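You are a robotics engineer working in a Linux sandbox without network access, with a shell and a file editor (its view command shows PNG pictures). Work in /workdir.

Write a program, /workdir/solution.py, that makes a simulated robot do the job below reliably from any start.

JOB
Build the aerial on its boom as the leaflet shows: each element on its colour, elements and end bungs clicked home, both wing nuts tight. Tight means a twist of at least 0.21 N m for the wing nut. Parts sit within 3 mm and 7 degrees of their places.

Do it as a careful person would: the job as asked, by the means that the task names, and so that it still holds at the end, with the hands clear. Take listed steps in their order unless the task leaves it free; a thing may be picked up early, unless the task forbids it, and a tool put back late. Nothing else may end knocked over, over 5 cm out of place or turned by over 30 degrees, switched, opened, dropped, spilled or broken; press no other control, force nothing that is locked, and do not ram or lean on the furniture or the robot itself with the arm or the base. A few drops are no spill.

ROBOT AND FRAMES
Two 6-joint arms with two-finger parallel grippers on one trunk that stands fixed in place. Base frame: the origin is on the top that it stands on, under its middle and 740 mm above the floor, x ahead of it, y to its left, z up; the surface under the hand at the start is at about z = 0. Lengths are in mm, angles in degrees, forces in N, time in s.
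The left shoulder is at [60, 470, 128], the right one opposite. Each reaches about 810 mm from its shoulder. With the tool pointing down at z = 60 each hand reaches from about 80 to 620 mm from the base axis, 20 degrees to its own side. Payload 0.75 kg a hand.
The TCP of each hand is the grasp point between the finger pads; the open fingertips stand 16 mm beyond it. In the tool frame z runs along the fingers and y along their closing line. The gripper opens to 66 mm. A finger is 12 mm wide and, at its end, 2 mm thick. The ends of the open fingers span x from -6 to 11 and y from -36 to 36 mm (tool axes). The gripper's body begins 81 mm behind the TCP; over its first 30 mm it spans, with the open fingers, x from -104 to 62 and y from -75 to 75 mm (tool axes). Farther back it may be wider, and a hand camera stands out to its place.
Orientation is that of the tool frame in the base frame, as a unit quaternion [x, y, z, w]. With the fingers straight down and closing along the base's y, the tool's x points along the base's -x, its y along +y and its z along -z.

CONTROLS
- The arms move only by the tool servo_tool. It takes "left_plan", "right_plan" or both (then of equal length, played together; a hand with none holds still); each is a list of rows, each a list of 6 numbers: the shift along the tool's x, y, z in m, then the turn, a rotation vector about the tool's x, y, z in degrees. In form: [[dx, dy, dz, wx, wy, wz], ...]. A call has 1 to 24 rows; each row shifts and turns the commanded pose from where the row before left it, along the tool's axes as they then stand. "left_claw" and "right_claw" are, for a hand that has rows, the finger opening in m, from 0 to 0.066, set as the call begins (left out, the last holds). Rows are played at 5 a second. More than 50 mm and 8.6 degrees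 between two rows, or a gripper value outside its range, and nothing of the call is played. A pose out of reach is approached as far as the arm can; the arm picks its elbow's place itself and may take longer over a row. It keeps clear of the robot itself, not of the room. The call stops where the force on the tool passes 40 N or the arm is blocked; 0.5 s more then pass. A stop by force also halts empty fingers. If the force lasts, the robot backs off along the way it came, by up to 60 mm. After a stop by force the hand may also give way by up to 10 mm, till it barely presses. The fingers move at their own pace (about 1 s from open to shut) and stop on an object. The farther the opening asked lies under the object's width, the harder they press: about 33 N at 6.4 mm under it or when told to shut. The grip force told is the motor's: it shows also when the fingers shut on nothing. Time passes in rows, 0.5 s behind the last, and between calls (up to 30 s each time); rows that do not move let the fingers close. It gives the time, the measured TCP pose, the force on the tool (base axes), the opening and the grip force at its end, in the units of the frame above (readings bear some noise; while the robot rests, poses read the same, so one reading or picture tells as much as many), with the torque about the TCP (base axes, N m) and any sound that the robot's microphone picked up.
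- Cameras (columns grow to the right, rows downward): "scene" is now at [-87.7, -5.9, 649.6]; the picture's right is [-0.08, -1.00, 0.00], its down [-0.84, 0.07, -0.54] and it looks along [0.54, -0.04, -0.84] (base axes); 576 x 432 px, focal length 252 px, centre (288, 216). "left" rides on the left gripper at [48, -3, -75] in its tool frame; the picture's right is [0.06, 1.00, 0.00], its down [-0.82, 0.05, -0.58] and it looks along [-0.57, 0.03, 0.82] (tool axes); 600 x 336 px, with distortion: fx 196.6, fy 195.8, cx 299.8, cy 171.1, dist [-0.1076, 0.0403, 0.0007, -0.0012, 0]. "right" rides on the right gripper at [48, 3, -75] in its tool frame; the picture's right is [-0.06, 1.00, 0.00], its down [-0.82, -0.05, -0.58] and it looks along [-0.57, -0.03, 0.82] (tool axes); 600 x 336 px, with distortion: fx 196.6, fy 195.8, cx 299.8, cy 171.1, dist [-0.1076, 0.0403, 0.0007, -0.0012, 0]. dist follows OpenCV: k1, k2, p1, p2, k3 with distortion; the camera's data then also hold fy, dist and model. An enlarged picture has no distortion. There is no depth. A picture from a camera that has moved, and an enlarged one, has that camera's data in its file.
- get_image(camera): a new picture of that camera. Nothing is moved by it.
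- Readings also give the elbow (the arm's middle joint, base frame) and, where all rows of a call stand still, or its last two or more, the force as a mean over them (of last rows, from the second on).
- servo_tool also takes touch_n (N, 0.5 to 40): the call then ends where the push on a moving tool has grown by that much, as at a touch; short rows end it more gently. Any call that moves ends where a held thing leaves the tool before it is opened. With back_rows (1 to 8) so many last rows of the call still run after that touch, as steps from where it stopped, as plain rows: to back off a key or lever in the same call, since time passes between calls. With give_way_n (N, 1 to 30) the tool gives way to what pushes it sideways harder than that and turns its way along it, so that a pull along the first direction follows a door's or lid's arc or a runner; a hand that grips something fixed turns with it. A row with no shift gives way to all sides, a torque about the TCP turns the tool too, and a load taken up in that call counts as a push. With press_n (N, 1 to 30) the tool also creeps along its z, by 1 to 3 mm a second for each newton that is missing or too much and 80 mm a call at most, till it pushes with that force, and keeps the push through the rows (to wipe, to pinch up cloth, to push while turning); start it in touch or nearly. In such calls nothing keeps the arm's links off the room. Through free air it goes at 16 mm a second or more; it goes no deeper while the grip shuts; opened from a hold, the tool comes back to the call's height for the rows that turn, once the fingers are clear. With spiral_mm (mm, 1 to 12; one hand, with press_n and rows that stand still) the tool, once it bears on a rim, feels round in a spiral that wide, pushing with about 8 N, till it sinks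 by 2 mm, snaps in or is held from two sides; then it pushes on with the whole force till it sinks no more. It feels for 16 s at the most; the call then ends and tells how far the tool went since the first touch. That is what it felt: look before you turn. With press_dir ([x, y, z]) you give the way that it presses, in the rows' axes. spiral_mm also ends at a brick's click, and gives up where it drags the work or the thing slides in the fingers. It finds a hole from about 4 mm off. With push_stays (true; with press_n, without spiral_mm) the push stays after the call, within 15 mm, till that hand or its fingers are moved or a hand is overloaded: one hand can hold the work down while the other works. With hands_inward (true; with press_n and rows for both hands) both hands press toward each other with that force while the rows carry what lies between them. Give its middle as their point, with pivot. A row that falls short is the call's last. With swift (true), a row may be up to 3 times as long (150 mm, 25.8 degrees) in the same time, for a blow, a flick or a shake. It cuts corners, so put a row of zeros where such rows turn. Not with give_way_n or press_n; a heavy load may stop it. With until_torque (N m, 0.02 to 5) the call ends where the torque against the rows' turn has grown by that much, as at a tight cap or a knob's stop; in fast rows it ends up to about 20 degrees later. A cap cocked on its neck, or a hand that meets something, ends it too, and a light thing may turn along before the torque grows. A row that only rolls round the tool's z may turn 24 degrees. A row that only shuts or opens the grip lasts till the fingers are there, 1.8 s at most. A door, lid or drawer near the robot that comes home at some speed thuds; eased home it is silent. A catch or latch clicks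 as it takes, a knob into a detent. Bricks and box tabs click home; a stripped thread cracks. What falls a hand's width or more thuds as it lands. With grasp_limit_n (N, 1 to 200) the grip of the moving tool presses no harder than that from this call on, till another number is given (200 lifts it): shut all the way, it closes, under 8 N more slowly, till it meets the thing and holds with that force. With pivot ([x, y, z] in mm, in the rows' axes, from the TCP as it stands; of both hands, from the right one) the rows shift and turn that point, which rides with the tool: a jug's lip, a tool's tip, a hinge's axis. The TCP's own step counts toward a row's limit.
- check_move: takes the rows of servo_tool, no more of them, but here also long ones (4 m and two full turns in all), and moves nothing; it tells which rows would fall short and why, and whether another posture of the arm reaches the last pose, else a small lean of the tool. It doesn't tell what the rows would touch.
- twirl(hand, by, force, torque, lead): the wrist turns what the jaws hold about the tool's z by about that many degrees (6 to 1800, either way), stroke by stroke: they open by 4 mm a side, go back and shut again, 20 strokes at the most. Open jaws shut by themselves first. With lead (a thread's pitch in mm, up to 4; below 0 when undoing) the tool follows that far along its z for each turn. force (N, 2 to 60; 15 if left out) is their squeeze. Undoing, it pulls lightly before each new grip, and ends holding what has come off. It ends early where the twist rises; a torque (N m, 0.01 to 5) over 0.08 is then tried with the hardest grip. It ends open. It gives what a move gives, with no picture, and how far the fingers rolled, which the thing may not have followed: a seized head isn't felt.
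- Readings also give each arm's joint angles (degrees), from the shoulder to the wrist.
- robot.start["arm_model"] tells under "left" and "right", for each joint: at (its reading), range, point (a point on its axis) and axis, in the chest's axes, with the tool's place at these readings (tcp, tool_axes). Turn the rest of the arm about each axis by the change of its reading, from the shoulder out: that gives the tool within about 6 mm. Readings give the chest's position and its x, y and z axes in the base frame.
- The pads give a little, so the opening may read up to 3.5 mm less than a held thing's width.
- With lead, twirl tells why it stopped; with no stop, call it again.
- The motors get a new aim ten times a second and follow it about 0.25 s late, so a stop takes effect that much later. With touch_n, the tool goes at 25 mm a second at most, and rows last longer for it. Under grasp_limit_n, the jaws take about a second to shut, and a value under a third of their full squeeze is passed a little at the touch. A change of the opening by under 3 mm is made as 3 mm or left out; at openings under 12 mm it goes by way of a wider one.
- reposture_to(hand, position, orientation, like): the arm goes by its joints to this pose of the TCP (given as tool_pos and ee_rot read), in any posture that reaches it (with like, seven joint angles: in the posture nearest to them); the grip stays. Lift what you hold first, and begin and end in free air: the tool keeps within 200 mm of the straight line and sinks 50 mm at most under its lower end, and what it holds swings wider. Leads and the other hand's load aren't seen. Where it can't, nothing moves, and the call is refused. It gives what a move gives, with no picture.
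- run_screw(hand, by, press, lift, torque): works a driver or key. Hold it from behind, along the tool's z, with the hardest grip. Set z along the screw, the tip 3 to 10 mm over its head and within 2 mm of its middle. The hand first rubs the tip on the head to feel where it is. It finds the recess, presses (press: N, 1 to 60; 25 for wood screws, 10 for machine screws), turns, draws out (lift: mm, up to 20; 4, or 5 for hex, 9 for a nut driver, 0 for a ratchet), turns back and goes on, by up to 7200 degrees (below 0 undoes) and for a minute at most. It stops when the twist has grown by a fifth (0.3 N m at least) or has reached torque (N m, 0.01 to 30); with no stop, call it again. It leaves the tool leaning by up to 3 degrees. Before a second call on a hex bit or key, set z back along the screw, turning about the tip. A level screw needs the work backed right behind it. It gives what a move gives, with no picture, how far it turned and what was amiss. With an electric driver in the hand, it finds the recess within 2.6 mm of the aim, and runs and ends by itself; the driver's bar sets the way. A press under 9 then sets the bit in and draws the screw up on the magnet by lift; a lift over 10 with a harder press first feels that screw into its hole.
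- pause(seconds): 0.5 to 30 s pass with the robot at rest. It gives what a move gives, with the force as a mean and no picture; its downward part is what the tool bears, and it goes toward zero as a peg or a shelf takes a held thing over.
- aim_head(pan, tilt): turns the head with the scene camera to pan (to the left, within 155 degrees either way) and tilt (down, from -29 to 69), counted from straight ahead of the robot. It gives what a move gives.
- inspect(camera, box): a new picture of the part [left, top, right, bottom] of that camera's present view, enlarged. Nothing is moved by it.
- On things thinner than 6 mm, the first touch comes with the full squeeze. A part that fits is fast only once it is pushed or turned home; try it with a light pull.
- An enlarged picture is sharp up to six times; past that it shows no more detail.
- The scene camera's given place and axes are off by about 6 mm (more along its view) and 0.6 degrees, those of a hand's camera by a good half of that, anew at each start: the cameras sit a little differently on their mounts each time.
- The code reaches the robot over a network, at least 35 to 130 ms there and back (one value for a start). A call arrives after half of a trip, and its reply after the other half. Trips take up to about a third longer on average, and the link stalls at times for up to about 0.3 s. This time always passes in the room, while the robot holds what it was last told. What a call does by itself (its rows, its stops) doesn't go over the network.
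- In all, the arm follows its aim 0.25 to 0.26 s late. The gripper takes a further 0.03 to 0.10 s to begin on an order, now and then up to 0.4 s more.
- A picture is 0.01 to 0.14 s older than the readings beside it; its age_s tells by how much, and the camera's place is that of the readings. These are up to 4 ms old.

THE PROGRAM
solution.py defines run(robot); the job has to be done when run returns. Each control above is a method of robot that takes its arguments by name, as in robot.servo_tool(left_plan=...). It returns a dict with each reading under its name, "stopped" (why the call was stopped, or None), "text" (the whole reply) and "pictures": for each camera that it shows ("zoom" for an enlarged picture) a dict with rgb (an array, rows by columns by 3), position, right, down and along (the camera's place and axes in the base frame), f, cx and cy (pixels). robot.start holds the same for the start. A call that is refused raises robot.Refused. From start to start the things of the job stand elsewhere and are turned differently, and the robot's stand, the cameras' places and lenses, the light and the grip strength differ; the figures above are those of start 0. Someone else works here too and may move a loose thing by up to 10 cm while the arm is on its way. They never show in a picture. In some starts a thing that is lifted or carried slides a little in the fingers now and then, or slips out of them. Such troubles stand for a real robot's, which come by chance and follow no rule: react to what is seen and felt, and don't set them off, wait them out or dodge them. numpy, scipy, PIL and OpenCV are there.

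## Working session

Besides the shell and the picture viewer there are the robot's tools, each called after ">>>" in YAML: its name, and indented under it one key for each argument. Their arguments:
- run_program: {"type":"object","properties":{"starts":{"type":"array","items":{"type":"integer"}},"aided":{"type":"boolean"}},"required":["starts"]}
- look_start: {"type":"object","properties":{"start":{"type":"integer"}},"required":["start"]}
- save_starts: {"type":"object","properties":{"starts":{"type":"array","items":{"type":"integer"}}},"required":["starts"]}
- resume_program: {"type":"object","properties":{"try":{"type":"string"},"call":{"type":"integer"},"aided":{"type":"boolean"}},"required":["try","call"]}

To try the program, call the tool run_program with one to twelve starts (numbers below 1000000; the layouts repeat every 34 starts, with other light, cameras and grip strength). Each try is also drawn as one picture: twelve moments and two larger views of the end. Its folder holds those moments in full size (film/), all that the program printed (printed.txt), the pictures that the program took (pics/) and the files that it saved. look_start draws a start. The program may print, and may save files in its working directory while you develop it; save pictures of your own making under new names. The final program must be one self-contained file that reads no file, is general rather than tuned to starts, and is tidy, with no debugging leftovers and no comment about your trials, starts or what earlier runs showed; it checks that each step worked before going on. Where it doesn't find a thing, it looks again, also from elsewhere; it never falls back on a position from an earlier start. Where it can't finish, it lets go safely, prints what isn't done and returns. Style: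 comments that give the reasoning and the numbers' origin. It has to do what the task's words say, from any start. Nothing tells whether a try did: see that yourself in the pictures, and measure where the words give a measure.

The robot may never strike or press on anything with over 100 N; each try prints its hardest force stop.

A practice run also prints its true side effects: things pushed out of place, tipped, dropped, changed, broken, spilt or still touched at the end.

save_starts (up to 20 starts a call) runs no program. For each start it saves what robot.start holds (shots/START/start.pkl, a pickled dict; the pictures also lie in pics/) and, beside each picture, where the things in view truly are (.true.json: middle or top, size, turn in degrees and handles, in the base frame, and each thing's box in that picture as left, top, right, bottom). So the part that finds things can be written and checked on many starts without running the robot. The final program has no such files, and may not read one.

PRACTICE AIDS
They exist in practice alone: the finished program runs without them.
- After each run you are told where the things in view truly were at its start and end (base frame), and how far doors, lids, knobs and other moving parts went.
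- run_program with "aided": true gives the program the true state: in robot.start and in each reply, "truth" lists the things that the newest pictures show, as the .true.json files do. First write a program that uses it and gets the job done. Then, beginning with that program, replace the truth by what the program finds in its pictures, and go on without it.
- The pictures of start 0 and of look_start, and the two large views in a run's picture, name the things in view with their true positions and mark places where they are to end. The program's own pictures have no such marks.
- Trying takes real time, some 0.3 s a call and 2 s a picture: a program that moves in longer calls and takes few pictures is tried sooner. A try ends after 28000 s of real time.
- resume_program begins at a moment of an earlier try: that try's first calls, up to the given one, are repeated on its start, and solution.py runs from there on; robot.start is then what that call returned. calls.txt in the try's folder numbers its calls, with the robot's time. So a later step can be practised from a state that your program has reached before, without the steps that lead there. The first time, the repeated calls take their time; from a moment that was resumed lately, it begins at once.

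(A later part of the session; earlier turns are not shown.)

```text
[v273]  nut [0.72] [-182.71    1.45   52.83] yaw 17 [0.01 0.  ]
  stroke 159.0 False [-1.5  -0.24  0.  ] [ 0.36  0.86  2.65 -0.19 -0.24 -0.06]
[v274]  nut [0.51 0.46 0.66] [-184.41    4.25   54.06] yaw 13 [ 0.16 -0.01]
  stroke 160.0 False [-5.57 -0.48  0.  ] [ 0.79 -0.92 -0.24 -0.03  0.01 -0.01]
[v275]  nut [0.74] [-179.07    1.94   52.9 ] yaw 45 [0.01 0.  ]
  stroke 159.0 False [-1.99  0.35 -0.  ] [ 0.53 -0.7   1.46  0.06 -0.23 -0.58]
[v276]  nut [0.66] [-182.97    0.63   52.26] yaw 14 [0. 0.]
  stroke 160.0 False [-0.66  0.39 -0.  ] [-0.31  0.93  0.53 -0.34 -0.46 -0.28]
[v277]  nut [0.71] [-182.75    1.74   51.6 ] yaw 18 [0. 0.]
  stroke 159.0 False [-1.77  0.48 -0.  ] [-0.95  0.42 -0.73  0.11  0.   -0.48]
[v278]  nut [0.72] [-182.97    2.     51.98] yaw 16 [0. 0.]
  stroke 160.0 False [-2.03  0.53 -0.  ] [-1.11  0.49 -0.13  0.46  0.06 -0.77]
[v279]  nut [0.71] [-183.28    1.83   51.07] yaw 15 [0.01 0.  ]
  stroke 160.0 False [-1.87  0.51 -0.  ] [-0.11  0.7  -1.   -0.2  -0.35 -0.3 ]
[v280]  nut [0.74] [-183.01    1.93   50.72] yaw 17 [0. 0.]
  stroke 159.0 False [-1.96  0.55 -0.  ] [-0.2  -0.04  1.78 -0.31 -0.39 -0.4 ]
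[v281]  nut [0.71] [-182.84    1.36   50.66] yaw 15 [0. 0.]
  stroke 89.0 True [-1.4   0.62 -0.  ] [-1.45  0.07 -0.18  0.23  0.22 -0.57]
[v282]  nut [0.68] [-184.73    0.88   50.22] yaw -91 [0. 0.]
   squeezed 12.0 [-0.38  0.34  0.04  0.08 -0.01 -0.13] [-1.84  1.4   0.16]
   twist -30 0.03 12.0 [-0.29  0.3   7.69] [ 0.44  0.13  0.04 -0.01 -0.08 -0.13]
   twist -20 0.17 12.0 [-2.02 -0.31  2.23] [-2.02 -0.13  0.33 -0.28  0.1   0.93]
   twist -12 0.13 12.0 [-3.16  1.71  1.96] [-2.07  0.11  0.49  0.03  0.2   0.86]
   twist -6 0.18 12.0 [-2.57  0.63  2.81] [-1.34  0.04  0.33 -0.21  0.23  0.76]
   twist 0 0.2 12.2 [-1.46 -0.19  2.41] [-1.24  0.33  0.31 -0.28 -0.07  1.16]
   twist 6 0.24 12.5 [-1.33 -0.73  1.01] [-1.13  1.19  0.65 -0.34  0.35  1.26]
   twist 12 0.28 12.5 [-1.92  1.02  1.66] [-1.01  1.35  0.73  0.05 -0.14  1.6 ]
   twist 18 0.33 12.5 [-1.93  0.16  1.6 ] [-0.36  1.42  0.42 -0.18  0.01  1.79]
   twist 24 0.37 12.8 [-1.61  0.15  0.17] [0.03 1.51 0.45 0.07 0.18 2.08]
   twist 30 0.37 12.8 [-1.81 -0.13  0.33] [0.36 1.86 0.06 0.1  0.07 2.26]
   twist 36 0.44 12.8 [-2.5   1.73  1.01] [0.7  1.73 0.26 0.23 0.1  2.54]
[v283]  nut [0.7] [-183.99   -0.41   50.42] yaw 40 [0. 0.]
STATE 1482 wall 2847 cpu 301 sim 2811
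The aerial is built.

start 83: the program ran to its end; ended at 2931 s after 1609 calls; force stops 0; side effects: none; picture: runs/060_start83/film.png
truly, at the start (base frame, mm): loop dipole middle [366.0, 396.0, 9.0], turned 109.0 degrees; brass matching block middle [145.0, -63.0, 9.0], turned -114.0 degrees; orange rain cover middle [205.0, -12.0, 11.0], turned 37.0 degrees; three-rod reflector middle [432.0, 260.0, 42.0], turned 92.0 degrees; red element middle [44.0, -206.0, 9.0], turned -107.0 degrees; yellow element middle [344.0, -287.0, 9.0], turned 178.0 degrees; green element middle [394.0, -257.0, 9.0], turned 179.0 degrees; blue element middle [217.0, -264.0, 9.0], turned -147.0 degrees; white element middle [230.0, -422.0, 9.0], turned -132.0 degrees; wing nut middle [457.0, -347.0, 7.0], turned -137.0 degrees; wing nut middle [445.0, -410.0, 7.0], turned 158.0 degrees; black end bung middle [95.0, -67.0, 12.0], turned -127.0 degrees; black end bung middle [208.0, 110.0, 12.0], turned -117.0 degrees; aerial boom middle [278.0, -60.0, 56.0], turned -90.0 degrees; leaflet middle [535.0, -45.0, 133.0], turned -89.0 degrees
truly, at the end (base frame, mm): loop dipole middle [278.0, 2.0, 45.0], turned -90.0 degrees; orange rain cover middle [278.0, 1.0, 60.0], turned -180.0 degrees; three-rod reflector middle [278.0, 100.0, 78.0], turned -90.0 degrees; red element middle [278.0, -66.0, 48.0], turned -90.0 degrees; yellow element middle [278.0, -113.0, 48.0], turned -90.0 degrees; green element middle [278.0, -160.0, 48.0], turned -90.0 degrees; blue element middle [278.0, -207.0, 48.0], turned -90.0 degrees; white element middle [278.0, -254.0, 48.0], turned 90.0 degrees; wing nut middle [278.0, 117.0, 57.0], turned 46.0 degrees; wing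 nut middle [278.0, 2.0, 80.0], turned -164.0 degrees; black end bung middle [277.0, -309.0, 37.0], turned -146.0 degrees; black end bung middle [279.0, 176.0, 37.0], turned 170.0 degrees; tool block middle [268.0, 820.0, 35.0], turned 0.0 degrees
 ] [-0.81  0.59 -1.13 -0.4  -0.5   0.03]
[v307]  nut [0.77] [-182.56    1.31   52.99] yaw 16 [ 0.01 -0.  ]
  stroke 160.0 False [-1.36  0.83 -0.  ] [-0.19  1.15 -0.33  0.31  0.46  0.21]
[v308]  nut [0.76] [-183.05    1.43   52.57] yaw 15 [0. 0.]
  stroke 160.0 False [-1.47  0.86 -0.  ] [ 0.3   0.34 -0.36  0.02 -0.14  0.01]
[v309]  nut [0.77] [-182.68    1.31   52.12] yaw 13 [ 0. -0.]
  stroke 160.0 False [-1.35  0.96 -0.  ] [-0.   -0.14  0.09 -0.13 -0.23 -0.06]
[v310]  nut [0.79] [-182.31    1.39   51.95] yaw 12 [0.01 0.  ]
  stroke 159.0 False [-1.44  1.14 -0.  ] [-0.78 -0.19  1.44  0.43 -0.04 -0.54]
[v311]  nut [0.75] [-183.08    1.2    51.69] yaw 12 [0. 0.]
  stroke 160.0 False [-1.24  1.17 -0.  ] [-0.49 -0.27  1.41 -0.07 -0.07 -0.15]
[v312]  nut [0.76] [-182.87    1.27   51.33] yaw 12 [0. 0.]
  stroke 159.0 False [-1.31  1.23 -0.  ] [-1.19 -0.02  1.27  0.19 -0.07 -0.41]
[v313]  nut [0.76] [-182.78    1.44   51.02] yaw 13 [0. 0.]
  stroke 160.0 False [-1.47  1.32 -0.  ] [-0.5   0.55 -0.32  0.07  0.04 -0.1 ]
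[v314]  nut [0.77] [-183.36    1.5    50.78] yaw 14 [ 0. -0.]
  stroke 159.0 False [-1.53  1.28 -0.  ] [-1.51  0.11  0.77 -0.3  -0.53 -0.37]
[v315]  nut [0.77] [-183.15    1.58   50.51] yaw 13 [0. 0.]
  stroke 159.0 False [-1.61  1.29 -0.  ] [-0.51  0.37 -0.98 -0.1  -0.22 -0.12]
[v316]  nut [0.79] [-182.84    1.64   50.06] yaw 15 [0. 0.]
  stroke 86.0 True [-1.68  1.36 -0.  ] [-1.39 -0.53  0.51 -0.1   0.51  0.15]
[v317]  nut [0.78] [-184.84    1.1    49.76] yaw -90 [0. 0.]
   squeezed 11.9 [-1.   -0.29  0.22 -0.14  0.06 -0.23] [-1.3  -0.03  0.21]
   twist -30 0.04 11.9 [-0.44 -3.13 10.09] [ 0.03 -1.34  0.13 -0.17 -0.09 -0.22]
   twist -20 0.08 11.9 [-0.76 -2.46  3.7 ] [-0.66 -0.49  0.45 -0.26 -0.06  0.98]
   twist -12 0.16 11.9 [-1.67 -0.74  2.34] [-1.43 -0.1   0.77 -0.23 -0.11  0.87]
   twist -6 0.17 12.2 [-1.43 -0.55  3.47] [-1.47  0.39  0.82 -0.44 -0.2   1.43]
   twist 0 0.21 12.2 [-0.96 -0.74  1.83] [-0.79  0.42  0.83 -0.18 -0.    1.45]
   twist 6 0.24 12.2 [-1.04 -0.27  2.17] [-0.6   0.77  0.77 -0.3  -0.13  1.97]
   twist 12 0.26 12.2 [-0.54 -0.42  2.48] [-0.49  0.96  1.09 -0.42 -0.05  1.97]
   twist 18 0.3 12.6 [-1.03  0.43  2.55] [-0.26  1.06  1.12 -0.17 -0.09  2.03]
   twist 24 0.34 12.6 [-0.51 -0.08  2.55] [ 0.1   0.79  0.96 -0.32 -0.05  2.31]
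   twist 30 0.44 12.6 [-0.47 -1.05  2.  ] [ 0.48  1.62  0.8  -0.24 -0.05  2.84]
[v318]  nut [0.72] [-183.86   -0.64   50.05] yaw 47 [ 0. -0.]
STATE 1609 wall 3031 cpu 369 sim 2931
The aerial is built.

start 84: the program ran to its end; ended at 2664 s after 1507 calls; force stops 0; side effects: none; picture: runs/060_start84/film.png
truly, at the start (base frame, mm): loop dipole middle [166.0, 268.0, 9.0], turned -4.0 degrees; brass matching block middle [469.0, 215.0, 9.0], turned 87.0 degrees; orange rain cover middle [156.0, -302.0, 11.0], turned -71.0 degrees; three-rod reflector middle [493.0, 352.0, 42.0], turned -72.0 degrees; red element middle [463.0, -505.0, 9.0], turned -105.0 degrees; yellow element middle [362.0, -303.0, 12.0], turned -93.0 degrees; green element middle [595.0, -321.0, 9.0], turned 13.0 degrees; blue element middle [236.0, -508.0, 9.0], turned 9.0 degrees; white element middle [439.0, -384.0, 9.0], turned 68.0 degrees; wing nut middle [318.0, -162.0, 7.0], turned -38.0 degrees; wing nut middle [103.0, -97.0, 7.0], turned -141.0 degrees; black end bung middle [250.0, 110.0, 12.0], turned -123.0 degrees; black end bung middle [202.0, -23.0, 12.0], turned -108.0 degrees; aerial boom middle [378.0, -10.0, 56.0], turned -90.0 degrees; leaflet middle [656.0, 30.0, 133.0], turned -94.0 degrees
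truly, at the end (base frame, mm): loop dipole middle [378.0, 55.0, 45.0], turned -90.0 degrees; brass matching block middle [378.0, 56.0, 57.0], turned 0.0 degrees; orange rain cover middle [378.0, 56.0, 60.0], turned -90.0 degrees; three-rod reflector middle [378.0, 154.0, 78.0], turned -90.0 degrees; red element middle [378.0, -13.0, 48.0], turned -90.0 degrees; yellow element middle [378.0, -60.0, 48.0], turned 90.0 degrees; green element middle [378.0, -107.0, 48.0], turned -90.0 degrees; blue element middle [378.0, -154.0, 48.0], turned -90.0 degrees; white element middle [378.0, -201.0, 48.0], turned -90.0 degrees; wing nut middle [378.0, 55.0, 80.0], turned 157.0 degrees; wing nut middle [378.0, 170.0, 57.0], turned 41.0 degrees; black end bung middle [378.0, -255.0, 37.0], turned 33.0 degrees; black end bung middle [378.0, 230.0, 37.0], turned 0.0 degrees
4   52.85] yaw 21 [0. 0.]
  stroke 159.0 False [-0.25 -0.28  0.  ] [-0.58  0.02  0.01  0.25  0.15 -0.27]
[v266]  nut [0.74] [-182.54    0.77   52.48] yaw 22 [ 0. -0.]
  stroke 160.0 False [-0.79 -0.15  0.  ] [-0.56 -0.01  0.87 -0.33 -0.92 -0.21]
[v267]  nut [0.76] [-183.      0.81   52.22] yaw 22 [0. 0.]
  stroke 160.0 False [-0.81 -0.11  0.  ] [-0.36  0.53 -0.47 -0.29 -0.58 -0.01]
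[v268]  nut [0.76] [-182.03    1.55   52.64] yaw 25 [-0. -0.]
  stroke 160.0 False [-1.55  0.12 -0.  ] [-1.16  0.87  0.81 -0.18 -0.62 -0.31]
[v269]  nut [0.74] [-183.34    1.17   51.79] yaw 24 [0. 0.]
  stroke 160.0 False [-1.18  0.09 -0.  ] [-1.58  0.43  1.17  0.24  0.04 -0.5 ]
[v270]  nut [0.75] [-183.14    1.04   51.57] yaw 23 [ 0. -0.]
  stroke 159.0 False [-1.06  0.1  -0.  ] [-0.37  0.13  1.39  0.21 -0.22 -0.53]
[v271]  nut [0.74] [-182.87    0.76   51.21] yaw 23 [0. 0.]
  stroke 160.0 False [-0.77  0.17 -0.  ] [-0.44 -0.34  0.16 -0.4  -0.43 -0.08]
[v272]  nut [0.76] [-182.87    0.72   50.94] yaw 21 [ 0. -0.]
  stroke 160.0 False [-0.72  0.24 -0.  ] [-0.75  0.83  0.63 -0.39 -0.27  0.04]
[v273]  nut [0.77] [-182.7     1.46   50.29] yaw 24 [-0.  0.]
  stroke 159.0 False [-1.46  0.33 -0.  ] [-0.55  0.29  0.87 -0.18 -0.76 -0.4 ]
[v274]  nut [0.73] [-183.5     0.96   50.39] yaw 23 [-0. -0.]
  stroke 94.0 True [-0.96  0.28 -0.  ] [-0.34 -0.72 -0.11  0.28 -0.13 -0.64]
[v275]  nut [0.73] [-184.34    0.55   50.07] yaw -89 [ 0. -0.]
   squeezed 11.9 [-0.7   0.    0.06  0.14  0.21 -0.03] [0.   0.47 0.02]
   twist -30 0.01 11.9 [0.86 0.02 6.2 ] [-0.23 -0.04 -0.04  0.21  0.11 -0.1 ]
   twist -20 0.11 11.6 [-1.74  0.83  2.58] [-1.96  0.07  0.76 -0.02  0.16  0.68]
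   twist -12 0.17 11.9 [-3.16  1.39  2.41] [-2.36  0.2   0.95 -0.21  0.15  0.76]
   twist -6 0.17 11.9 [-2.8   0.89  2.12] [-2.24 -0.03  0.82 -0.05  0.33  0.85]
   twist 0 0.22 12.2 [-1.56 -0.4   0.81] [-1.6   0.29  0.77 -0.02  0.22  1.29]
   twist 6 0.23 12.2 [-1.48  0.26  1.48] [-1.24  0.34  0.73 -0.16  0.38  1.31]
   twist 12 0.24 12.2 [-1.91  0.07  1.59] [-1.16  0.44  0.77 -0.29  0.13  1.65]
   twist 18 0.32 12.4 [-1.32 -0.12  1.47] [-1.08  0.58  0.8   0.1  -0.01  1.62]
   twist 24 0.34 12.4 [-2.22 -0.1   1.87] [-0.65  0.64  0.86  0.02  0.25  1.91]
   twist 30 0.34 12.4 [-1.02 -0.5   0.2 ] [-0.9   1.14  0.89 -0.04  0.13  1.72]
   twist 36 0.42 12.7 [-2.67  0.42  1.88] [-0.42  1.35  0.72  0.14  0.25  2.35]
[v276]  nut [0.75] [-183.01   -0.7    49.83] yaw 41 [-0.  0.]
STATE 1507 wall 2761 cpu 276 sim 2664
The aerial is built.

start 85: the program ran to its end; ended at 3138 s after 1718 calls; force stops 0; side effects: none; picture: runs/060_start85/film.png
truly, at the start (base frame, mm): loop dipole middle [337.0, 283.0, 9.0], turned 91.0 degrees; brass matching block middle [178.0, -251.0, 9.0], turned -174.0 degrees; orange rain cover middle [172.0, -322.0, 11.0], turned 95.0 degrees; three-rod reflector middle [299.0, 116.0, 42.0], turned -4.0 degrees; red element middle [353.0, -502.0, 9.0], turned 83.0 degrees; yellow element middle [457.0, -407.0, 9.0], turned -75.0 degrees; green element middle [502.0, -148.0, 9.0], turned 172.0 degrees; blue element middle [349.0, -637.0, 9.0], turned -27.0 degrees; white element middle [449.0, -210.0, 9.0], turned -3.0 degrees; wing nut middle [163.0, -103.0, 7.0], turned -45.0 degrees; wing nut middle [310.0, -216.0, 7.0], turned 102.0 degrees; black end bung middle [273.0, -94.0, 12.0], turned -111.0 degrees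; black end bung middle [206.0, -49.0, 12.0], turned -95.0 degrees; aerial boom middle [378.0, -110.0, 56.0], turned -90.0 degrees; leaflet middle [680.0, -120.0, 133.0], turned -90.0 degrees
truly, at the end (base frame, mm): loop dipole middle [379.0, -47.0, 45.0], turned 90.0 degrees; orange rain cover middle [378.0, -47.0, 60.0], turned 89.0 degrees; three-rod reflector middle [378.0, 51.0, 78.0], turned -90.0 degrees; red element middle [378.0, -116.0, 48.0], turned 90.0 degrees; yellow element middle [378.0, -163.0, 48.0], turned -90.0 degrees; green element middle [378.0, -210.0, 48.0], turned 90.0 degrees; blue element middle [378.0, -257.0, 48.0], turned -90.0 degrees; white element middle [378.0, -304.0, 48.0], turned 89.0 degrees; wing nut middle [378.0, -48.0, 80.0], turned 113.0 degrees; wing nut middle [378.0, 67.0, 57.0], turned 22.0 degrees; black end bung middle [378.0, -358.0, 37.0], turned 0.0 degrees; black end bung middle [378.0, 127.0, 37.0], turned -165.0 degrees; tool block middle [368.0, 770.0, 35.0], turned 0.0 degrees; aerial boom middle [378.0, -116.0, 56.0], turned -90.0 degrees
14  0.  ] [-1.23 -0.66  0.14 -0.07 -0.01 -0.61]
[v327]  nut [0.69] [-184.21    0.79   50.16] yaw -86 [0. 0.]
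   squeezed 12.2 [-0.44 -0.59 -0.58 -0.09  0.01 -0.06] [-1.81  1.94  1.91]
   twist -30 0.05 11.9 [-1.19  1.04  2.46] [ 0.07 -0.25 -0.49  0.07 -0.01 -0.05]
   twist -20 0.1 11.9 [-2.66  2.05  2.6 ] [-1.81 -0.13 -0.16 -0.03  0.2   0.82]
   twist -12 0.15 11.9 [-3.9   2.73  3.2 ] [-2.39 -0.02 -0.06  0.02 -0.09  1.17]
   twist -6 0.16 11.9 [-3.56  2.26  3.06] [-2.55 -0.09 -0.09  0.23  0.04  1.08]
   twist 0 0.16 12.2 [-3.49  2.15  3.75] [-2.09 -0.11 -0.11  0.11  0.01  1.04]
   twist 6 0.23 12.2 [-4.57  3.2   4.22] [-1.52 -0.39  0.06  0.14  0.26  1.58]
   twist 12 0.24 12.2 [-2.69  1.66  2.52] [-1.55 -0.26  0.03  0.09 -0.14  1.82]
   twist 18 0.24 12.2 [-3.35  3.1   2.84] [-1.16 -0.08 -0.11  0.06  0.02  1.49]
   twist 24 0.27 12.5 [-3.65  2.16  2.97] [-0.65 -0.07 -0.37  0.18  0.16  1.67]
   twist 30 0.32 12.5 [-3.09  1.4   2.46] [-0.41 -0.14 -0.41  0.06  0.02  1.63]
   twist 36 0.32 12.8 [-3.5   2.75  3.01] [-0.45 -0.29 -0.57  0.24  0.32  1.91]
   twist 42 0.37 12.8 [-1.83  0.56  2.1 ] [-0.34 -0.32 -0.61 -0.02  0.13  2.05]
   twist 48 0.4 13.0 [-3.93  2.99  3.09] [ 0.58 -0.52 -0.58  0.14  0.32  2.14]
[v328]  nut [0.74] [-181.15   -0.16   49.65] yaw 33 [0.   0.01]
   squeezed 12.5 [ 0.55 -0.35 -0.86  0.04 -0.01  0.  ] [-0.49  0.03  1.11]
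   twist -30 0.01 12.5 [ 0.36 -0.26  2.71] [ 0.4  -0.43 -0.86  0.04 -0.01  0.  ]
   twist -20 0.31 12.8 [-2.95  1.32  3.59] [-2.07  0.51 -0.72 -0.21  0.56  1.51]
   twist -12 0.33 13.0 [-3.9   2.26  3.61] [-2.57  0.68 -0.43 -0.13  0.7   1.32]
   twist -6 0.53 13.6 [-3.74  1.7   2.74] [-2.1   0.69 -0.44 -0.19  0.79  2.8 ]
[v329]  nut [0.44 0.67] [-182.64   -2.77   50.62] yaw 28 [-0.16  0.01]
   squeezed 12.2 [ 0.45 -0.56 -0.   -0.14 -0.14  0.25] [ 0.5  -0.09  0.22]
   twist -30 0.12 12.2 [-2.93  1.33  3.78] [-3.48 -0.67 -0.01 -0.14 -0.04  0.12]
   twist -20 0.4 12.8 [-4.6   2.53  5.65] [-3.46 -0.44  0.19  0.15  0.42  1.34]
   twist -12 0.41 13.0 [-1.96 -0.98  3.06] [-2.16 -0.59  0.51 -0.33  0.42  1.59]
[v330]  nut [0.45 0.73] [-181.37   -3.17   50.73] yaw 25 [-0.16  0.02]
   squeezed 12.2 [-0.11  1.04 -0.65  0.4   0.1  -0.29] [-0.38  0.83 -0.02]
   twist -30 0.05 12.2 [-3.86  3.12  3.89] [-4.28  0.47 -0.73  0.05  0.32 -0.21]
   twist -20 0.52 13.3 [-4.49  2.73  2.68] [-3.31 -0.01 -0.91 -0.2   0.77  1.91]
[v331]  nut [0.71] [-182.58   -0.27   49.64] yaw 22 [0. 0.]
STATE 1718 wall 3368 cpu 451 sim 3138
The aerial is built.

start 86: the program ran to its end; ended at 3076 s after 1495 calls; force stops 0; side effects: none; picture: runs/060_start86/film.png
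truly, at the start (base frame, mm): 
truly, at the end (base frame, mm): loop dipole middle [390.0, -4.0, 52.0], turned 87.0 degrees; orange rain cover middle [390.0, -4.0, 67.0], turned 88.0 degrees; three-rod reflector middle [394.0, 94.0, 88.0], turned -92.0 degrees; red element middle [387.0, -71.0, 54.0], turned 88.0 degrees; yellow element middle [385.0, -118.0, 53.0], turned -92.0 degrees; green element middle [383.0, -165.0, 51.0], turned -93.0 degrees; blue element middle [381.0, -212.0, 50.0], turned 88.0 degrees; white element middle [379.0, -259.0, 49.0], turned 87.0 degrees; wing nut middle [262.0, 191.0, 9.0], turned 0.0 degrees; wing nut middle [390.0, -4.0, 87.0], turned 17.0 degrees; black end bung middle [397.0, 171.0, 50.0], turned -87.0 degrees; black end bung middle [377.0, -313.0, 37.0], turned 74.0 degrees; tool block middle [368.0, 820.0, 35.0], turned 0.0 degrees
ut 0.71 [-0.06  0.03 -0.04 -0.1  -0.35  0.02] 12.4
[v259]  grip second nut 0.66 [ 0.17 -0.05 -0.19  0.14  0.3  -0.08] 12.4
[v260]  spot second nut 0.69 [-0.15  0.83  1.85 -0.04 -0.03 -0.33]
STATE 1358 wall 2640 cpu 279 sim 2419
[v261]  slide 0.31 [ 0.52 -8.48  0.36  0.01 -0.01 -0.02] 0.9
[v262]  on stud reflector 0.22 [-4.1  -7.08 -2.36  1.41  0.77 -2.38]
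  gone reflector
[v263]  search reflector [349.  91.] 0.29 0.06
[v264]  search reflector [427. 106.] 0.56 0.56
STATE 1369 wall 2738 cpu 361 sim 2424
[v265]  slide 0.33 [ 0.62 -8.91  0.43  0.01 -0.01 -0.01] 0.9
[v266]  spot reflector 0.57 [-8.15 -2.77 11.24  0.26  0.24  0.85]
[v267]  spot reflector 0.57 [-0.62 -0.04  1.55 -1.44 -0.43 -0.58]
Trying again: no hand can get at the reflector
STATE 1385 wall 2839 cpu 425 sim 2567
[v268]  slide 0.34 [ 0.69 -8.23  0.5   0.   -0.01 -0.01] 0.9
[v269]  spot reflector 0.54 [-0.3  -0.11  0.83 -0.28 -0.15 -0.07]
[v270]  spot reflector 0.57 [ 0.1  -0.01  0.23  0.14  0.1   0.08]
Trying again: no hand can get at the reflector
STATE 1403 wall 2930 cpu 488 sim 2647
[v271]  slide 0.34 [ 0.72 -8.11  0.5   0.   -0.01 -0.  ] 0.9
[v272]  spot reflector 0.57 [ 0.45  0.2  -1.88  0.42  0.6  -0.17]
[v273]  spot reflector 0.56 [ 0.05 -0.2  -0.17 -0.02 -0.28  0.17]
Trying again: no hand can get at the reflector
STATE 1421 wall 3030 cpu 561 sim 2731
[v274]  slide 0.34 [ 0.69 -8.23  0.51  0.   -0.01 -0.01] 0.9
[v275]  spot reflector 0.58 [-0.03  0.25 -0.7  -0.08  0.13 -0.24]
[v276]  spot reflector 0.57 [0.07 0.14 0.67 0.27 0.05 0.16]
Trying again: no hand can get at the reflector
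STATE 1439 wall 3146 cpu 649 sim 2815
[v277]  slide 0.33 [ 0.72 -8.32  0.53  0.   -0.01 -0.01] 0.9
[v278]  spot reflector 0.57 [-0.52 -0.41  0.84 -0.39 -0.27 -0.01]
[v279]  spot reflector 0.57 [ 0.51  0.37 -1.07  0.46  0.29 -0.  ]
Trying again: no hand can get at the reflector
STATE 1457 wall 3262 cpu 737 sim 2900
[v280]  slide 0.33 [ 0.55 -8.91  0.42  0.01 -0.01 -0.02] 0.9
[v281]  spot reflector 0.56 [-0.31  0.05  0.19 -0.25 -0.04 -0.14]
[v282]  spot reflector 0.56 [ 0.22 -0.08  0.24  0.05 -0.01  0.01]
Trying again: no hand can get at the reflector
STATE 1475 wall 3373 cpu 823 sim 2985
[v283]  slide 0.35 [ 0.7  -8.21  0.51  0.   -0.01 -0.01] 0.9
[v284]  spot reflector 0.56 [-0.34 -0.4   1.66 -0.66 -0.73  0.17]
[v285]  spot reflector 0.56 [ 0.26  0.21 -1.55  0.77  0.82 -0.02]
Trying again: no hand can get at the reflector
Stopped: debug limit
STATE 1495 wall 3478 cpu 902 sim 3076
Not done: reflector, second nut

start 71: the program ran to its end; ended at 2748 s after 1540 calls; force stops 0; side effects: none; picture: runs/060_start71/film.png
truly, at the start (base frame, mm): 
truly, at the end (base frame, mm): loop dipole middle [378.0, 7.0, 45.0], turned -90.0 degrees; orange rain cover middle [378.0, 7.0, 60.0], turned -1.0 degrees; three-rod reflector middle [379.0, 105.0, 78.0], turned -90.0 degrees; red element middle [378.0, -61.0, 48.0], turned -90.0 degrees; yellow element middle [378.0, -108.0, 48.0], turned -90.0 degrees; green element middle [378.0, -155.0, 48.0], turned -90.0 degrees; blue element middle [378.0, -202.0, 48.0], turned 90.0 degrees; white element middle [377.0, -249.0, 48.0], turned 90.0 degrees; wing nut middle [378.0, 7.0, 80.0], turned 124.0 degrees; wing nut middle [378.0, 122.0, 57.0], turned 42.0 degrees; black end bung middle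 [379.0, 181.0, 37.0], turned 180.0 degrees; black end bung middle [377.0, -303.0, 37.0], turned 0.0 degrees
   53.74] yaw 22 [ 0. -0.]
  stroke 159.0 False [-0.95 -0.47  0.  ] [ 0.05 -0.03  0.95  0.22 -0.22 -0.39]
[v271]  nut [0.71] [-182.54    0.71   52.92] yaw 23 [0. 0.]
  stroke 160.0 False [-0.71 -0.33  0.  ] [-0.87  0.65 -0.25  0.01  0.1  -0.09]
[v272]  nut [0.74] [-183.01    1.56   52.33] yaw 23 [ 0. -0.]
  stroke 159.0 False [-1.58 -0.31  0.  ] [-1.09  0.68 -1.85 -0.05 -0.33 -0.17]
[v273]  nut [0.74] [-183.11    1.59   52.65] yaw 23 [0. 0.]
  stroke 159.0 False [-1.6  -0.29  0.  ] [-1.17  0.88  0.73  0.15  0.24 -0.19]
[v274]  nut [0.72] [-183.69    1.29   52.13] yaw 24 [ 0. -0.]
  stroke 159.0 False [-1.29 -0.38  0.  ] [-0.07  0.79  0.35  0.05 -0.45 -0.24]
[v275]  nut [0.72] [-183.35    0.92   51.96] yaw 22 [ 0. -0.]
  stroke 160.0 False [-0.92 -0.41  0.  ] [ 0.02  0.38 -0.19 -0.13 -0.01  0.06]
[v276]  nut [0.71] [-182.65    1.08   51.62] yaw 22 [0. 0.]
  stroke 159.0 False [-1.09 -0.3   0.  ] [-0.47 -0.51  1.25 -0.56 -0.57 -0.02]
[v277]  nut [0.74] [-182.6     0.91   50.91] yaw 23 [ 0. -0.]
  stroke 160.0 False [-0.91 -0.18  0.  ] [-0.67  0.18  0.47 -0.01 -0.07 -0.2 ]
[v278]  nut [0.72] [-182.88    1.23   50.78] yaw 22 [ 0. -0.]
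  stroke 160.0 False [-1.23 -0.12  0.  ] [-0.86 -0.07  0.6   0.1  -0.1  -0.37]
[v279]  nut [0.72] [-183.04    1.21   50.08] yaw 23 [-0. -0.]
  stroke 94.0 True [-1.21 -0.08  0.  ] [-1.17  0.01 -1.42 -0.3  -0.44 -0.13]
[v280]  nut [0.68] [-184.29    0.81   50.26] yaw -88 [ 0. -0.]
   squeezed 11.8 [-0.59  0.27 -0.2   0.05 -0.1  -0.11] [ 1.19 -1.    1.37]
   twist -30 0.0 11.8 [ 1.23 -1.21  4.46] [ 0.12  0.66 -0.31 -0.11 -0.08 -0.12]
   twist -20 0.14 11.8 [-0.75 -0.24  1.16] [-2.22  0.32  0.37 -0.44  0.21  1.02]
   twist -12 0.15 11.8 [-1.59 -0.21  1.75] [-2.31  0.63  0.46 -0.4   0.04  0.97]
   twist -6 0.18 12.0 [-1.99  0.85  2.16] [-1.74  0.98  0.16 -0.24  0.15  1.13]
   twist 0 0.22 12.0 [-2.5   1.72  2.13] [-0.73  0.98  0.26 -0.22  0.23  1.59]
   twist 6 0.23 12.4 [-2.42  0.58  2.6 ] [-0.4   0.81  0.27 -0.14  0.05  1.66]
   twist 12 0.25 12.4 [-1.81  0.29  1.32] [ 0.15  0.98  0.19 -0.22  0.21  1.84]
   twist 18 0.29 12.4 [-2.49  1.21  2.4 ] [ 0.14  1.09  0.22 -0.17  0.29  1.99]
   twist 24 0.35 12.4 [-1.35 -0.17  2.01] [ 0.76  1.32  0.03 -0.22  0.14  2.25]
   twist 30 0.39 12.6 [-2.35  2.12  2.4 ] [ 1.04  1.4  -0.02  0.12  0.41  2.49]
   twist 36 0.42 12.6 [-2.3   1.56  2.18] [1.26 1.19 0.03 0.34 0.52 2.67]
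[v281]  nut [0.69] [-183.06   -0.33   50.16] yaw 42 [-0.  0.]
STATE 1540 wall 2813 cpu 302 sim 2748
The aerial is built.

start 75: the program ran to its end; ended at 3286 s after 1793 calls; force stops 0; side effects: none; picture: runs/060_start75/film.png
truly, at the start (base frame, mm): 
truly, at the end (base frame, mm): loop dipole middle [328.0, 110.0, 45.0], turned 90.0 degrees; brass matching block middle [328.0, 111.0, 57.0], turned -90.0 degrees; orange rain cover middle [328.0, 111.0, 60.0], turned 0.0 degrees; three-rod reflector middle [328.0, 210.0, 78.0], turned -90.0 degrees; red element middle [328.0, 43.0, 48.0], turned 90.0 degrees; yellow element middle [328.0, -4.0, 48.0], turned -90.0 degrees; green element middle [328.0, -51.0, 48.0], turned 90.0 degrees; blue element middle [328.0, -98.0, 48.0], turned -90.0 degrees; white element middle [328.0, -145.0, 48.0], turned -90.0 degrees; wing nut middle [328.0, 111.0, 80.0], turned 145.0 degrees; wing nut middle [328.0, 226.0, 57.0], turned 44.0 degrees; black end bung middle [328.0, -199.0, 37.0], turned -152.0 degrees; black end bung middle [328.0, 286.0, 37.0], turned 0.0 degrees
 0.58  0.33  3.79 -0.43 -0.26  0.46]
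[v315]  nut [0.7] [-183.62    0.39   53.36] yaw 33 [0. 0.]
  stroke 159.0 False [-0.39 -0.58  0.  ] [-0.94  0.39  1.71 -0.03  0.    0.14]
[v316]  nut [0.69] [-183.54    1.01   53.14] yaw 34 [0. 0.]
  stroke 159.0 False [-1.01 -0.65  0.  ] [-0.43  0.24  0.28  0.21  0.13  0.09]
[v317]  nut [0.71] [-184.01    0.63   52.66] yaw 32 [ 0. -0.]
  stroke 159.0 False [-0.66 -0.81  0.  ] [ 0.01  0.74  0.54  0.07 -0.    0.37]
[v318]  nut [0.7] [-183.29    0.71   52.31] yaw 33 [0. 0.]
  stroke 160.0 False [-0.73 -0.83  0.  ] [-0.3   1.28 -0.03 -0.2   0.13  0.84]
[v319]  nut [0.68] [-182.74    1.54   51.81] yaw 35 [ 0. -0.]
  stroke 160.0 False [-1.57 -0.74  0.  ] [-0.73 -0.08  1.75 -0.18  0.05  0.45]
[v320]  nut [0.68] [-183.47    0.96   51.7 ] yaw 32 [0. 0.]
  stroke 160.0 False [-0.99 -0.79  0.  ] [-0.28  0.4   0.43  0.17 -0.04  0.22]
[v321]  nut [0.69] [-183.52    1.11   51.21] yaw 33 [0. 0.]
  stroke 160.0 False [-1.12 -0.86  0.  ] [ 1.07 -0.5   1.47 -0.06 -0.01  0.49]
[v322]  nut [0.53 0.49 0.59] [-183.28    1.49   51.36] yaw 30 [0.15 0.01]
  stroke 159.0 False [-2.69 -0.87  0.  ] [-0.22  0.52  0.63  0.31  0.13  0.28]
[v323]  nut [0.69] [-183.03    0.89   50.66] yaw 34 [ 0. -0.]
  stroke 160.0 False [-0.91 -0.84  0.  ] [ 0.32  0.88  0.54 -0.07  0.07  0.72]
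[v324]  nut [0.68] [-183.55    1.03   50.4 ] yaw 32 [0. 0.]
  stroke 108.0 True [-1.03 -0.91  0.  ] [-0.77  0.66  0.88 -0.29  0.44  1.05]
[v325]  nut [0.7] [-184.4     0.89   50.07] yaw -93 [ 0. -0.]
   squeezed 11.8 [-0.32  0.49 -0.04 -0.19  0.18 -0.34] [ 0.98 -1.22  3.22]
   twist -30 0.04 11.8 [ 2.28 -0.64 11.72] [ 0.07  1.23 -0.18  0.19 -0.01 -0.03]
   twist -20 0.14 11.8 [-0.27 -1.12  3.81] [-2.66  0.95 -0.01 -0.14 -0.15  1.  ]
   twist -12 0.18 12.1 [-1.7  -0.61  4.49] [-2.4   1.42  0.   -0.09 -0.13  1.23]
   twist -6 0.17 12.4 [-0.24 -1.24  4.89] [-2.18  1.46  0.26 -0.54 -0.27  1.43]
   twist 0 0.21 12.4 [-0.13 -1.66  3.52] [-2.14  1.52  0.26 -0.35 -0.22  1.43]
   twist 6 0.2 12.4 [-0.34 -0.45  4.4 ] [-1.84  1.33  0.17 -0.2  -0.18  1.6 ]
   twist 12 0.33 12.7 [-0.33 -0.5   4.57] [-1.78  1.67  0.09 -0.07 -0.14  2.2 ]
   twist 18 0.36 12.7 [ 1.61 -2.14  1.61] [-1.62  1.7   0.24  0.16 -0.12  2.63]
   twist 24 0.39 12.7 [ 1.13 -1.69  2.23] [-1.39  1.92  0.17  0.09 -0.14  2.79]
   twist 30 0.43 12.7 [-0.06  0.93  4.45] [-1.24  1.88  0.    0.13 -0.38  3.01]
[v326]  nut [0.73] [-182.65   -1.09   49.82] yaw 44 [0. 0.]
STATE 1793 wall 3282 cpu 371 sim 3286
The aerial is built.

start 78: the program ran to its end; ended at 3057 s after 1684 calls; force stops 0; side effects: none; picture: runs/060_start78/film.png
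truly, at the start (base frame, mm): 
truly, at the end (base frame, mm): loop dipole middle [379.0, 3.0, 45.0], turned -90.0 degrees; brass matching block middle [378.0, 3.0, 57.0], turned -180.0 degrees; orange rain cover middle [379.0, 3.0, 60.0], turned -2.0 degrees; three-rod reflector middle [379.0, 102.0, 78.0], turned -90.0 degrees; red element middle [378.0, -64.0, 48.0], turned 90.0 degrees; yellow element middle [378.0, -111.0, 48.0], turned 90.0 degrees; green element middle [378.0, -158.0, 48.0], turned -90.0 degrees; blue element middle [378.0, -205.0, 48.0], turned -90.0 degrees; white element middle [377.0, -252.0, 48.0], turned -90.0 degrees; wing nut middle [379.0, 119.0, 57.0], turned 41.0 degrees; wing nut middle [378.0, 4.0, 80.0], turned -119.0 degrees; black end bung middle [379.0, 178.0, 37.0], turned 180.0 degrees; black end bung middle [377.0, -307.0, 37.0], turned 0.0 degrees; tool block middle [368.0, 820.0, 35.0], turned 0.0 degrees
07] yaw 17 [-0.  0.]
  stroke 160.0 False [-0.3  -0.02  0.  ] [-1.08  0.5   0.56 -0.19 -0.15  0.02]
[v285]  nut [0.68] [-182.85    0.6    53.54] yaw 20 [0. 0.]
  stroke 159.0 False [-0.6   0.05 -0.  ] [-0.97  0.42  0.78 -0.34 -0.54 -0.04]
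[v286]  nut [0.68] [-183.01    0.28   52.88] yaw 20 [0. 0.]
  stroke 160.0 False [-0.3   0.09 -0.  ] [-0.7   0.87 -1.65 -0.45 -0.43  0.24]
[v287]  nut [0.7] [-183.03    1.03   52.37] yaw 22 [ 0. -0.]
  stroke 160.0 False [-1.06  0.12 -0.  ] [-1.16  0.24  0.65 -0.35 -0.47 -0.02]
[v288]  nut [0.69] [-182.87    0.75   52.78] yaw 19 [ 0. -0.]
  stroke 160.0 False [-0.75  0.19 -0.  ] [-0.03  0.24  0.3   0.3  -0.04 -0.31]
[v289]  nut [0.71] [-183.      0.53   51.91] yaw 19 [ 0. -0.]
  stroke 160.0 False [-0.54  0.23 -0.  ] [-1.14  0.17  0.4  -0.36 -0.62 -0.11]
[v290]  nut [0.68] [-182.82    0.73   51.65] yaw 19 [0. 0.]
  stroke 159.0 False [-0.73  0.3  -0.  ] [ 0.33 -0.32  1.79 -0.15  0.03 -0.02]
[v291]  nut [0.47 0.44 0.63] [-183.87    3.41   52.72] yaw 16 [ 0.16 -0.  ]
  stroke 159.0 False [-4.69  0.18 -0.  ] [-0.8   0.25 -1.21  0.47  0.25 -0.29]
[v292]  nut [0.69] [-181.54    1.41   50.98] yaw 23 [-0.  0.]
  stroke 159.0 False [-1.4  0.5 -0. ] [-0.69  0.77  1.23  0.1   0.1  -0.19]
[v293]  nut [0.7] [-183.78    0.77   50.79] yaw 20 [0. 0.]
  stroke 95.0 True [-0.77  0.39 -0.  ] [-1.34 -0.64  1.23 -0.26 -0.17 -0.16]
[v294]  nut [0.67] [-184.6     0.77   50.93] yaw -90 [ 0. -0.]
   squeezed 11.9 [-0.39 -0.46  0.6  -0.36 -0.35  0.02] [-1.4   1.01  2.63]
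   twist -30 0.06 11.9 [-1.87  0.83  4.84] [-0.41 -0.4   0.3  -0.23 -0.14 -0.16]
   twist -20 0.13 11.9 [-2.93  1.88  4.29] [-1.    0.01  0.4  -0.2   0.18  0.87]
   twist -12 0.18 11.9 [-3.76  2.03  4.33] [-1.09  0.05  0.33 -0.27  0.31  1.05]
   twist -6 0.18 12.2 [-2.59  2.4   4.05] [-0.76  0.05  0.33  0.02  0.35  1.14]
   twist 0 0.23 12.2 [-2.31  1.22  4.01] [-0.25  0.01  0.29 -0.11  0.42  1.16]
   twist 6 0.21 12.2 [-2.22  0.62  3.73] [ 0.14  0.11  0.39 -0.18  0.32  1.39]
   twist 12 0.27 12.6 [-2.49  0.69  4.27] [ 0.51  0.24  0.27 -0.09  0.42  1.73]
   twist 18 0.3 12.6 [-1.75  0.15  3.56] [ 0.61  0.34  0.32 -0.16  0.11  1.93]
   twist 24 0.33 12.6 [-1.57  0.44  3.3 ] [0.78 0.32 0.26 0.08 0.34 1.97]
   twist 30 0.37 12.6 [-2.03  1.    3.21] [ 1.43  0.29  0.41 -0.21  0.16  2.17]
   twist 36 0.4 12.6 [-2.09  0.7   3.04] [ 1.58  0.26  0.41 -0.16  0.2   2.8 ]
[v295]  nut [0.65] [-181.86   -0.58   50.51] yaw 41 [-0.  0.]
STATE 1684 wall 3211 cpu 420 sim 3057
The aerial is built.

start 87: the program ran to its end; ended at 2859 s after 1618 calls; force stops 0; side effects: none; picture: runs/060_start87/film.png
truly, at the start (base frame, mm): loop dipole middle [464.0, 400.0, 9.0], turned 64.0 degrees; brass matching block middle [253.0, -204.0, 9.0], turned 33.0 degrees; orange rain cover middle [307.0, 139.0, 11.0], turned -49.0 degrees; three-rod reflector middle [291.0, 240.0, 42.0], turned 87.0 degrees; red element middle [376.0, -643.0, 9.0], turned 6.0 degrees; yellow element middle [382.0, -389.0, 9.0], turned 64.0 degrees; green element middle [332.0, -478.0, 9.0], turned -98.0 degrees; blue element middle [531.0, -588.0, 9.0], turned -165.0 degrees; white element middle [205.0, -473.0, 9.0], turned 15.0 degrees; wing nut middle [437.0, -275.0, 7.0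], turned -111.0 degrees; wing nut middle [120.0, -277.0, 7.0], turned -94.0 degrees; black end bung middle [315.0, 29.0, 12.0], turned -74.0 degrees; black end bung middle [259.0, -69.0, 12.0], turned -64.0 degrees; aerial boom middle [378.0, -110.0, 56.0], turned -90.0 degrees; leaflet middle [623.0, -141.0, 133.0], turned -100.0 degrees
truly, at the end (base frame, mm): loop dipole middle [378.0, -47.0, 45.0], turned 90.0 degrees; brass matching block middle [378.0, -47.0, 57.0], turned 0.0 degrees; orange rain cover middle [379.0, -47.0, 60.0], turned -91.0 degrees; three-rod reflector middle [379.0, 52.0, 78.0], turned -90.0 degrees; red element middle [378.0, -114.0, 48.0], turned 90.0 degrees; yellow element middle [378.0, -161.0, 48.0], turned 90.0 degrees; green element middle [378.0, -208.0, 48.0], turned -90.0 degrees; blue element middle [378.0, -255.0, 48.0], turned 90.0 degrees; white element middle [378.0, -302.0, 48.0], turned 90.0 degrees; wing nut middle [378.0, -46.0, 80.0], turned 31.0 degrees; wing nut middle [379.0, 69.0, 57.0], turned 45.0 degrees; black end bung middle [379.0, 128.0, 37.0], turned 180.0 degrees; black end bung middle [378.0, -357.0, 37.0], turned 0.0 degrees; tool block middle [368.0, 770.0, 35.0], turned 0.0 degrees
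 -0.01  0.1   0.35  0.06]
[v293]  nut [0.74] [-179.49    1.22   53.21] yaw 35 [0.01 0.  ]
  stroke 159.0 False [-1.28  0.18 -0.  ] [-0.57 -1.1   1.64  0.06 -0.51 -0.75]
[v294]  nut [0.77] [-182.3     0.29   52.77] yaw 17 [0.01 0.  ]
  stroke 160.0 False [-0.34  0.36 -0.  ] [-0.91  0.48  1.02 -0.22 -0.06 -0.31]
[v295]  nut [0.77] [-182.85    1.46   52.13] yaw 18 [0.01 0.  ]
  stroke 160.0 False [-1.51  0.42 -0.  ] [-0.32  0.67 -0.14 -0.1  -0.05 -0.31]
[v296]  nut [0.75] [-183.28    1.31   52.07] yaw 16 [0.01 0.  ]
  stroke 159.0 False [-1.37  0.41 -0.  ] [ 0.04  0.2  -1.73 -0.31 -0.54 -0.32]
[v297]  nut [0.78] [-183.33    0.92   52.09] yaw 21 [0.01 0.  ]
  stroke 160.0 False [-0.97  0.38 -0.  ] [-0.13  0.78 -0.43 -0.21 -0.61 -0.4 ]
[v298]  nut [0.78] [-182.85    1.57   51.34] yaw 19 [0.01 0.  ]
  stroke 160.0 False [-1.62  0.45 -0.  ] [-0.11  0.59 -0.44  0.13 -0.06 -0.45]
[v299]  nut [0.77] [-182.65    1.53   51.03] yaw 18 [0.01 0.  ]
  stroke 160.0 False [-1.59  0.56 -0.  ] [-1.4   0.01  0.44  0.18  0.14 -0.6 ]
[v300]  nut [0.73] [-183.07    1.67   50.24] yaw 17 [0. 0.]
  stroke 160.0 False [-1.7   0.58 -0.  ] [-0.78 -0.9   2.22  0.18  0.12 -0.69]
[v301]  nut [0.77] [-182.52    0.74   50.67] yaw 16 [0.01 0.  ]
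  stroke 160.0 False [-0.78  0.72 -0.  ] [-0.09  0.62 -0.78  0.41  0.71 -0.43]
[v302]  nut [0.79] [-183.17    1.65   50.12] yaw 20 [0. 0.]
  stroke 92.0 True [-1.7   0.73 -0.  ] [-0.99 -0.61  1.44 -0.03  0.03 -0.6 ]
[v303]  nut [0.77] [-184.7     0.98   49.9 ] yaw 88 [0. 0.]
   squeezed 11.8 [-0.63 -0.05 -0.27 -0.2  -0.23 -0.52] [ 0.55 -0.83  4.46]
   twist -30 0.05 11.8 [ 1.66 -3.25  8.04] [ 0.29 -0.49 -0.26 -0.05 -0.25 -0.42]
   twist -20 0.11 11.8 [-2.65  1.62  6.74] [-2.07  0.03  0.59 -0.18  0.11  0.92]
   twist -12 0.15 11.8 [-2.85  1.72  3.13] [-2.38  0.08  0.69 -0.04  0.11  1.32]
   twist -6 0.16 12.2 [-3.71  2.53  4.78] [-1.97 -0.08  0.73 -0.16  0.05  1.37]
   twist 0 0.19 12.2 [-2.4   0.68  3.28] [-1.73 -0.1   0.77 -0.12  0.09  1.41]
   twist 6 0.22 12.2 [-3.47  2.5   4.92] [-1.05  0.09  0.84 -0.07  0.06  1.94]
   twist 12 0.26 12.5 [-2.13  0.73  4.1 ] [-0.85  0.12  0.8   0.01  0.13  1.95]
   twist 18 0.34 12.5 [-2.52  0.26  2.64] [-0.43 -0.02  0.55 -0.06  0.32  2.29]
   twist 24 0.36 12.5 [-0.93 -1.17  3.73] [-0.18  0.23  0.48 -0.19 -0.19  2.26]
   twist 30 0.4 12.5 [-2.61  2.27  4.51] [ 0.23  0.64  0.54 -0.1   0.43  2.78]
[v304]  nut [0.78] [-182.72   -0.16   50.03] yaw 45 [0. 0.]
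STATE 1618 wall 2906 cpu 318 sim 2859
The aerial is built.
```

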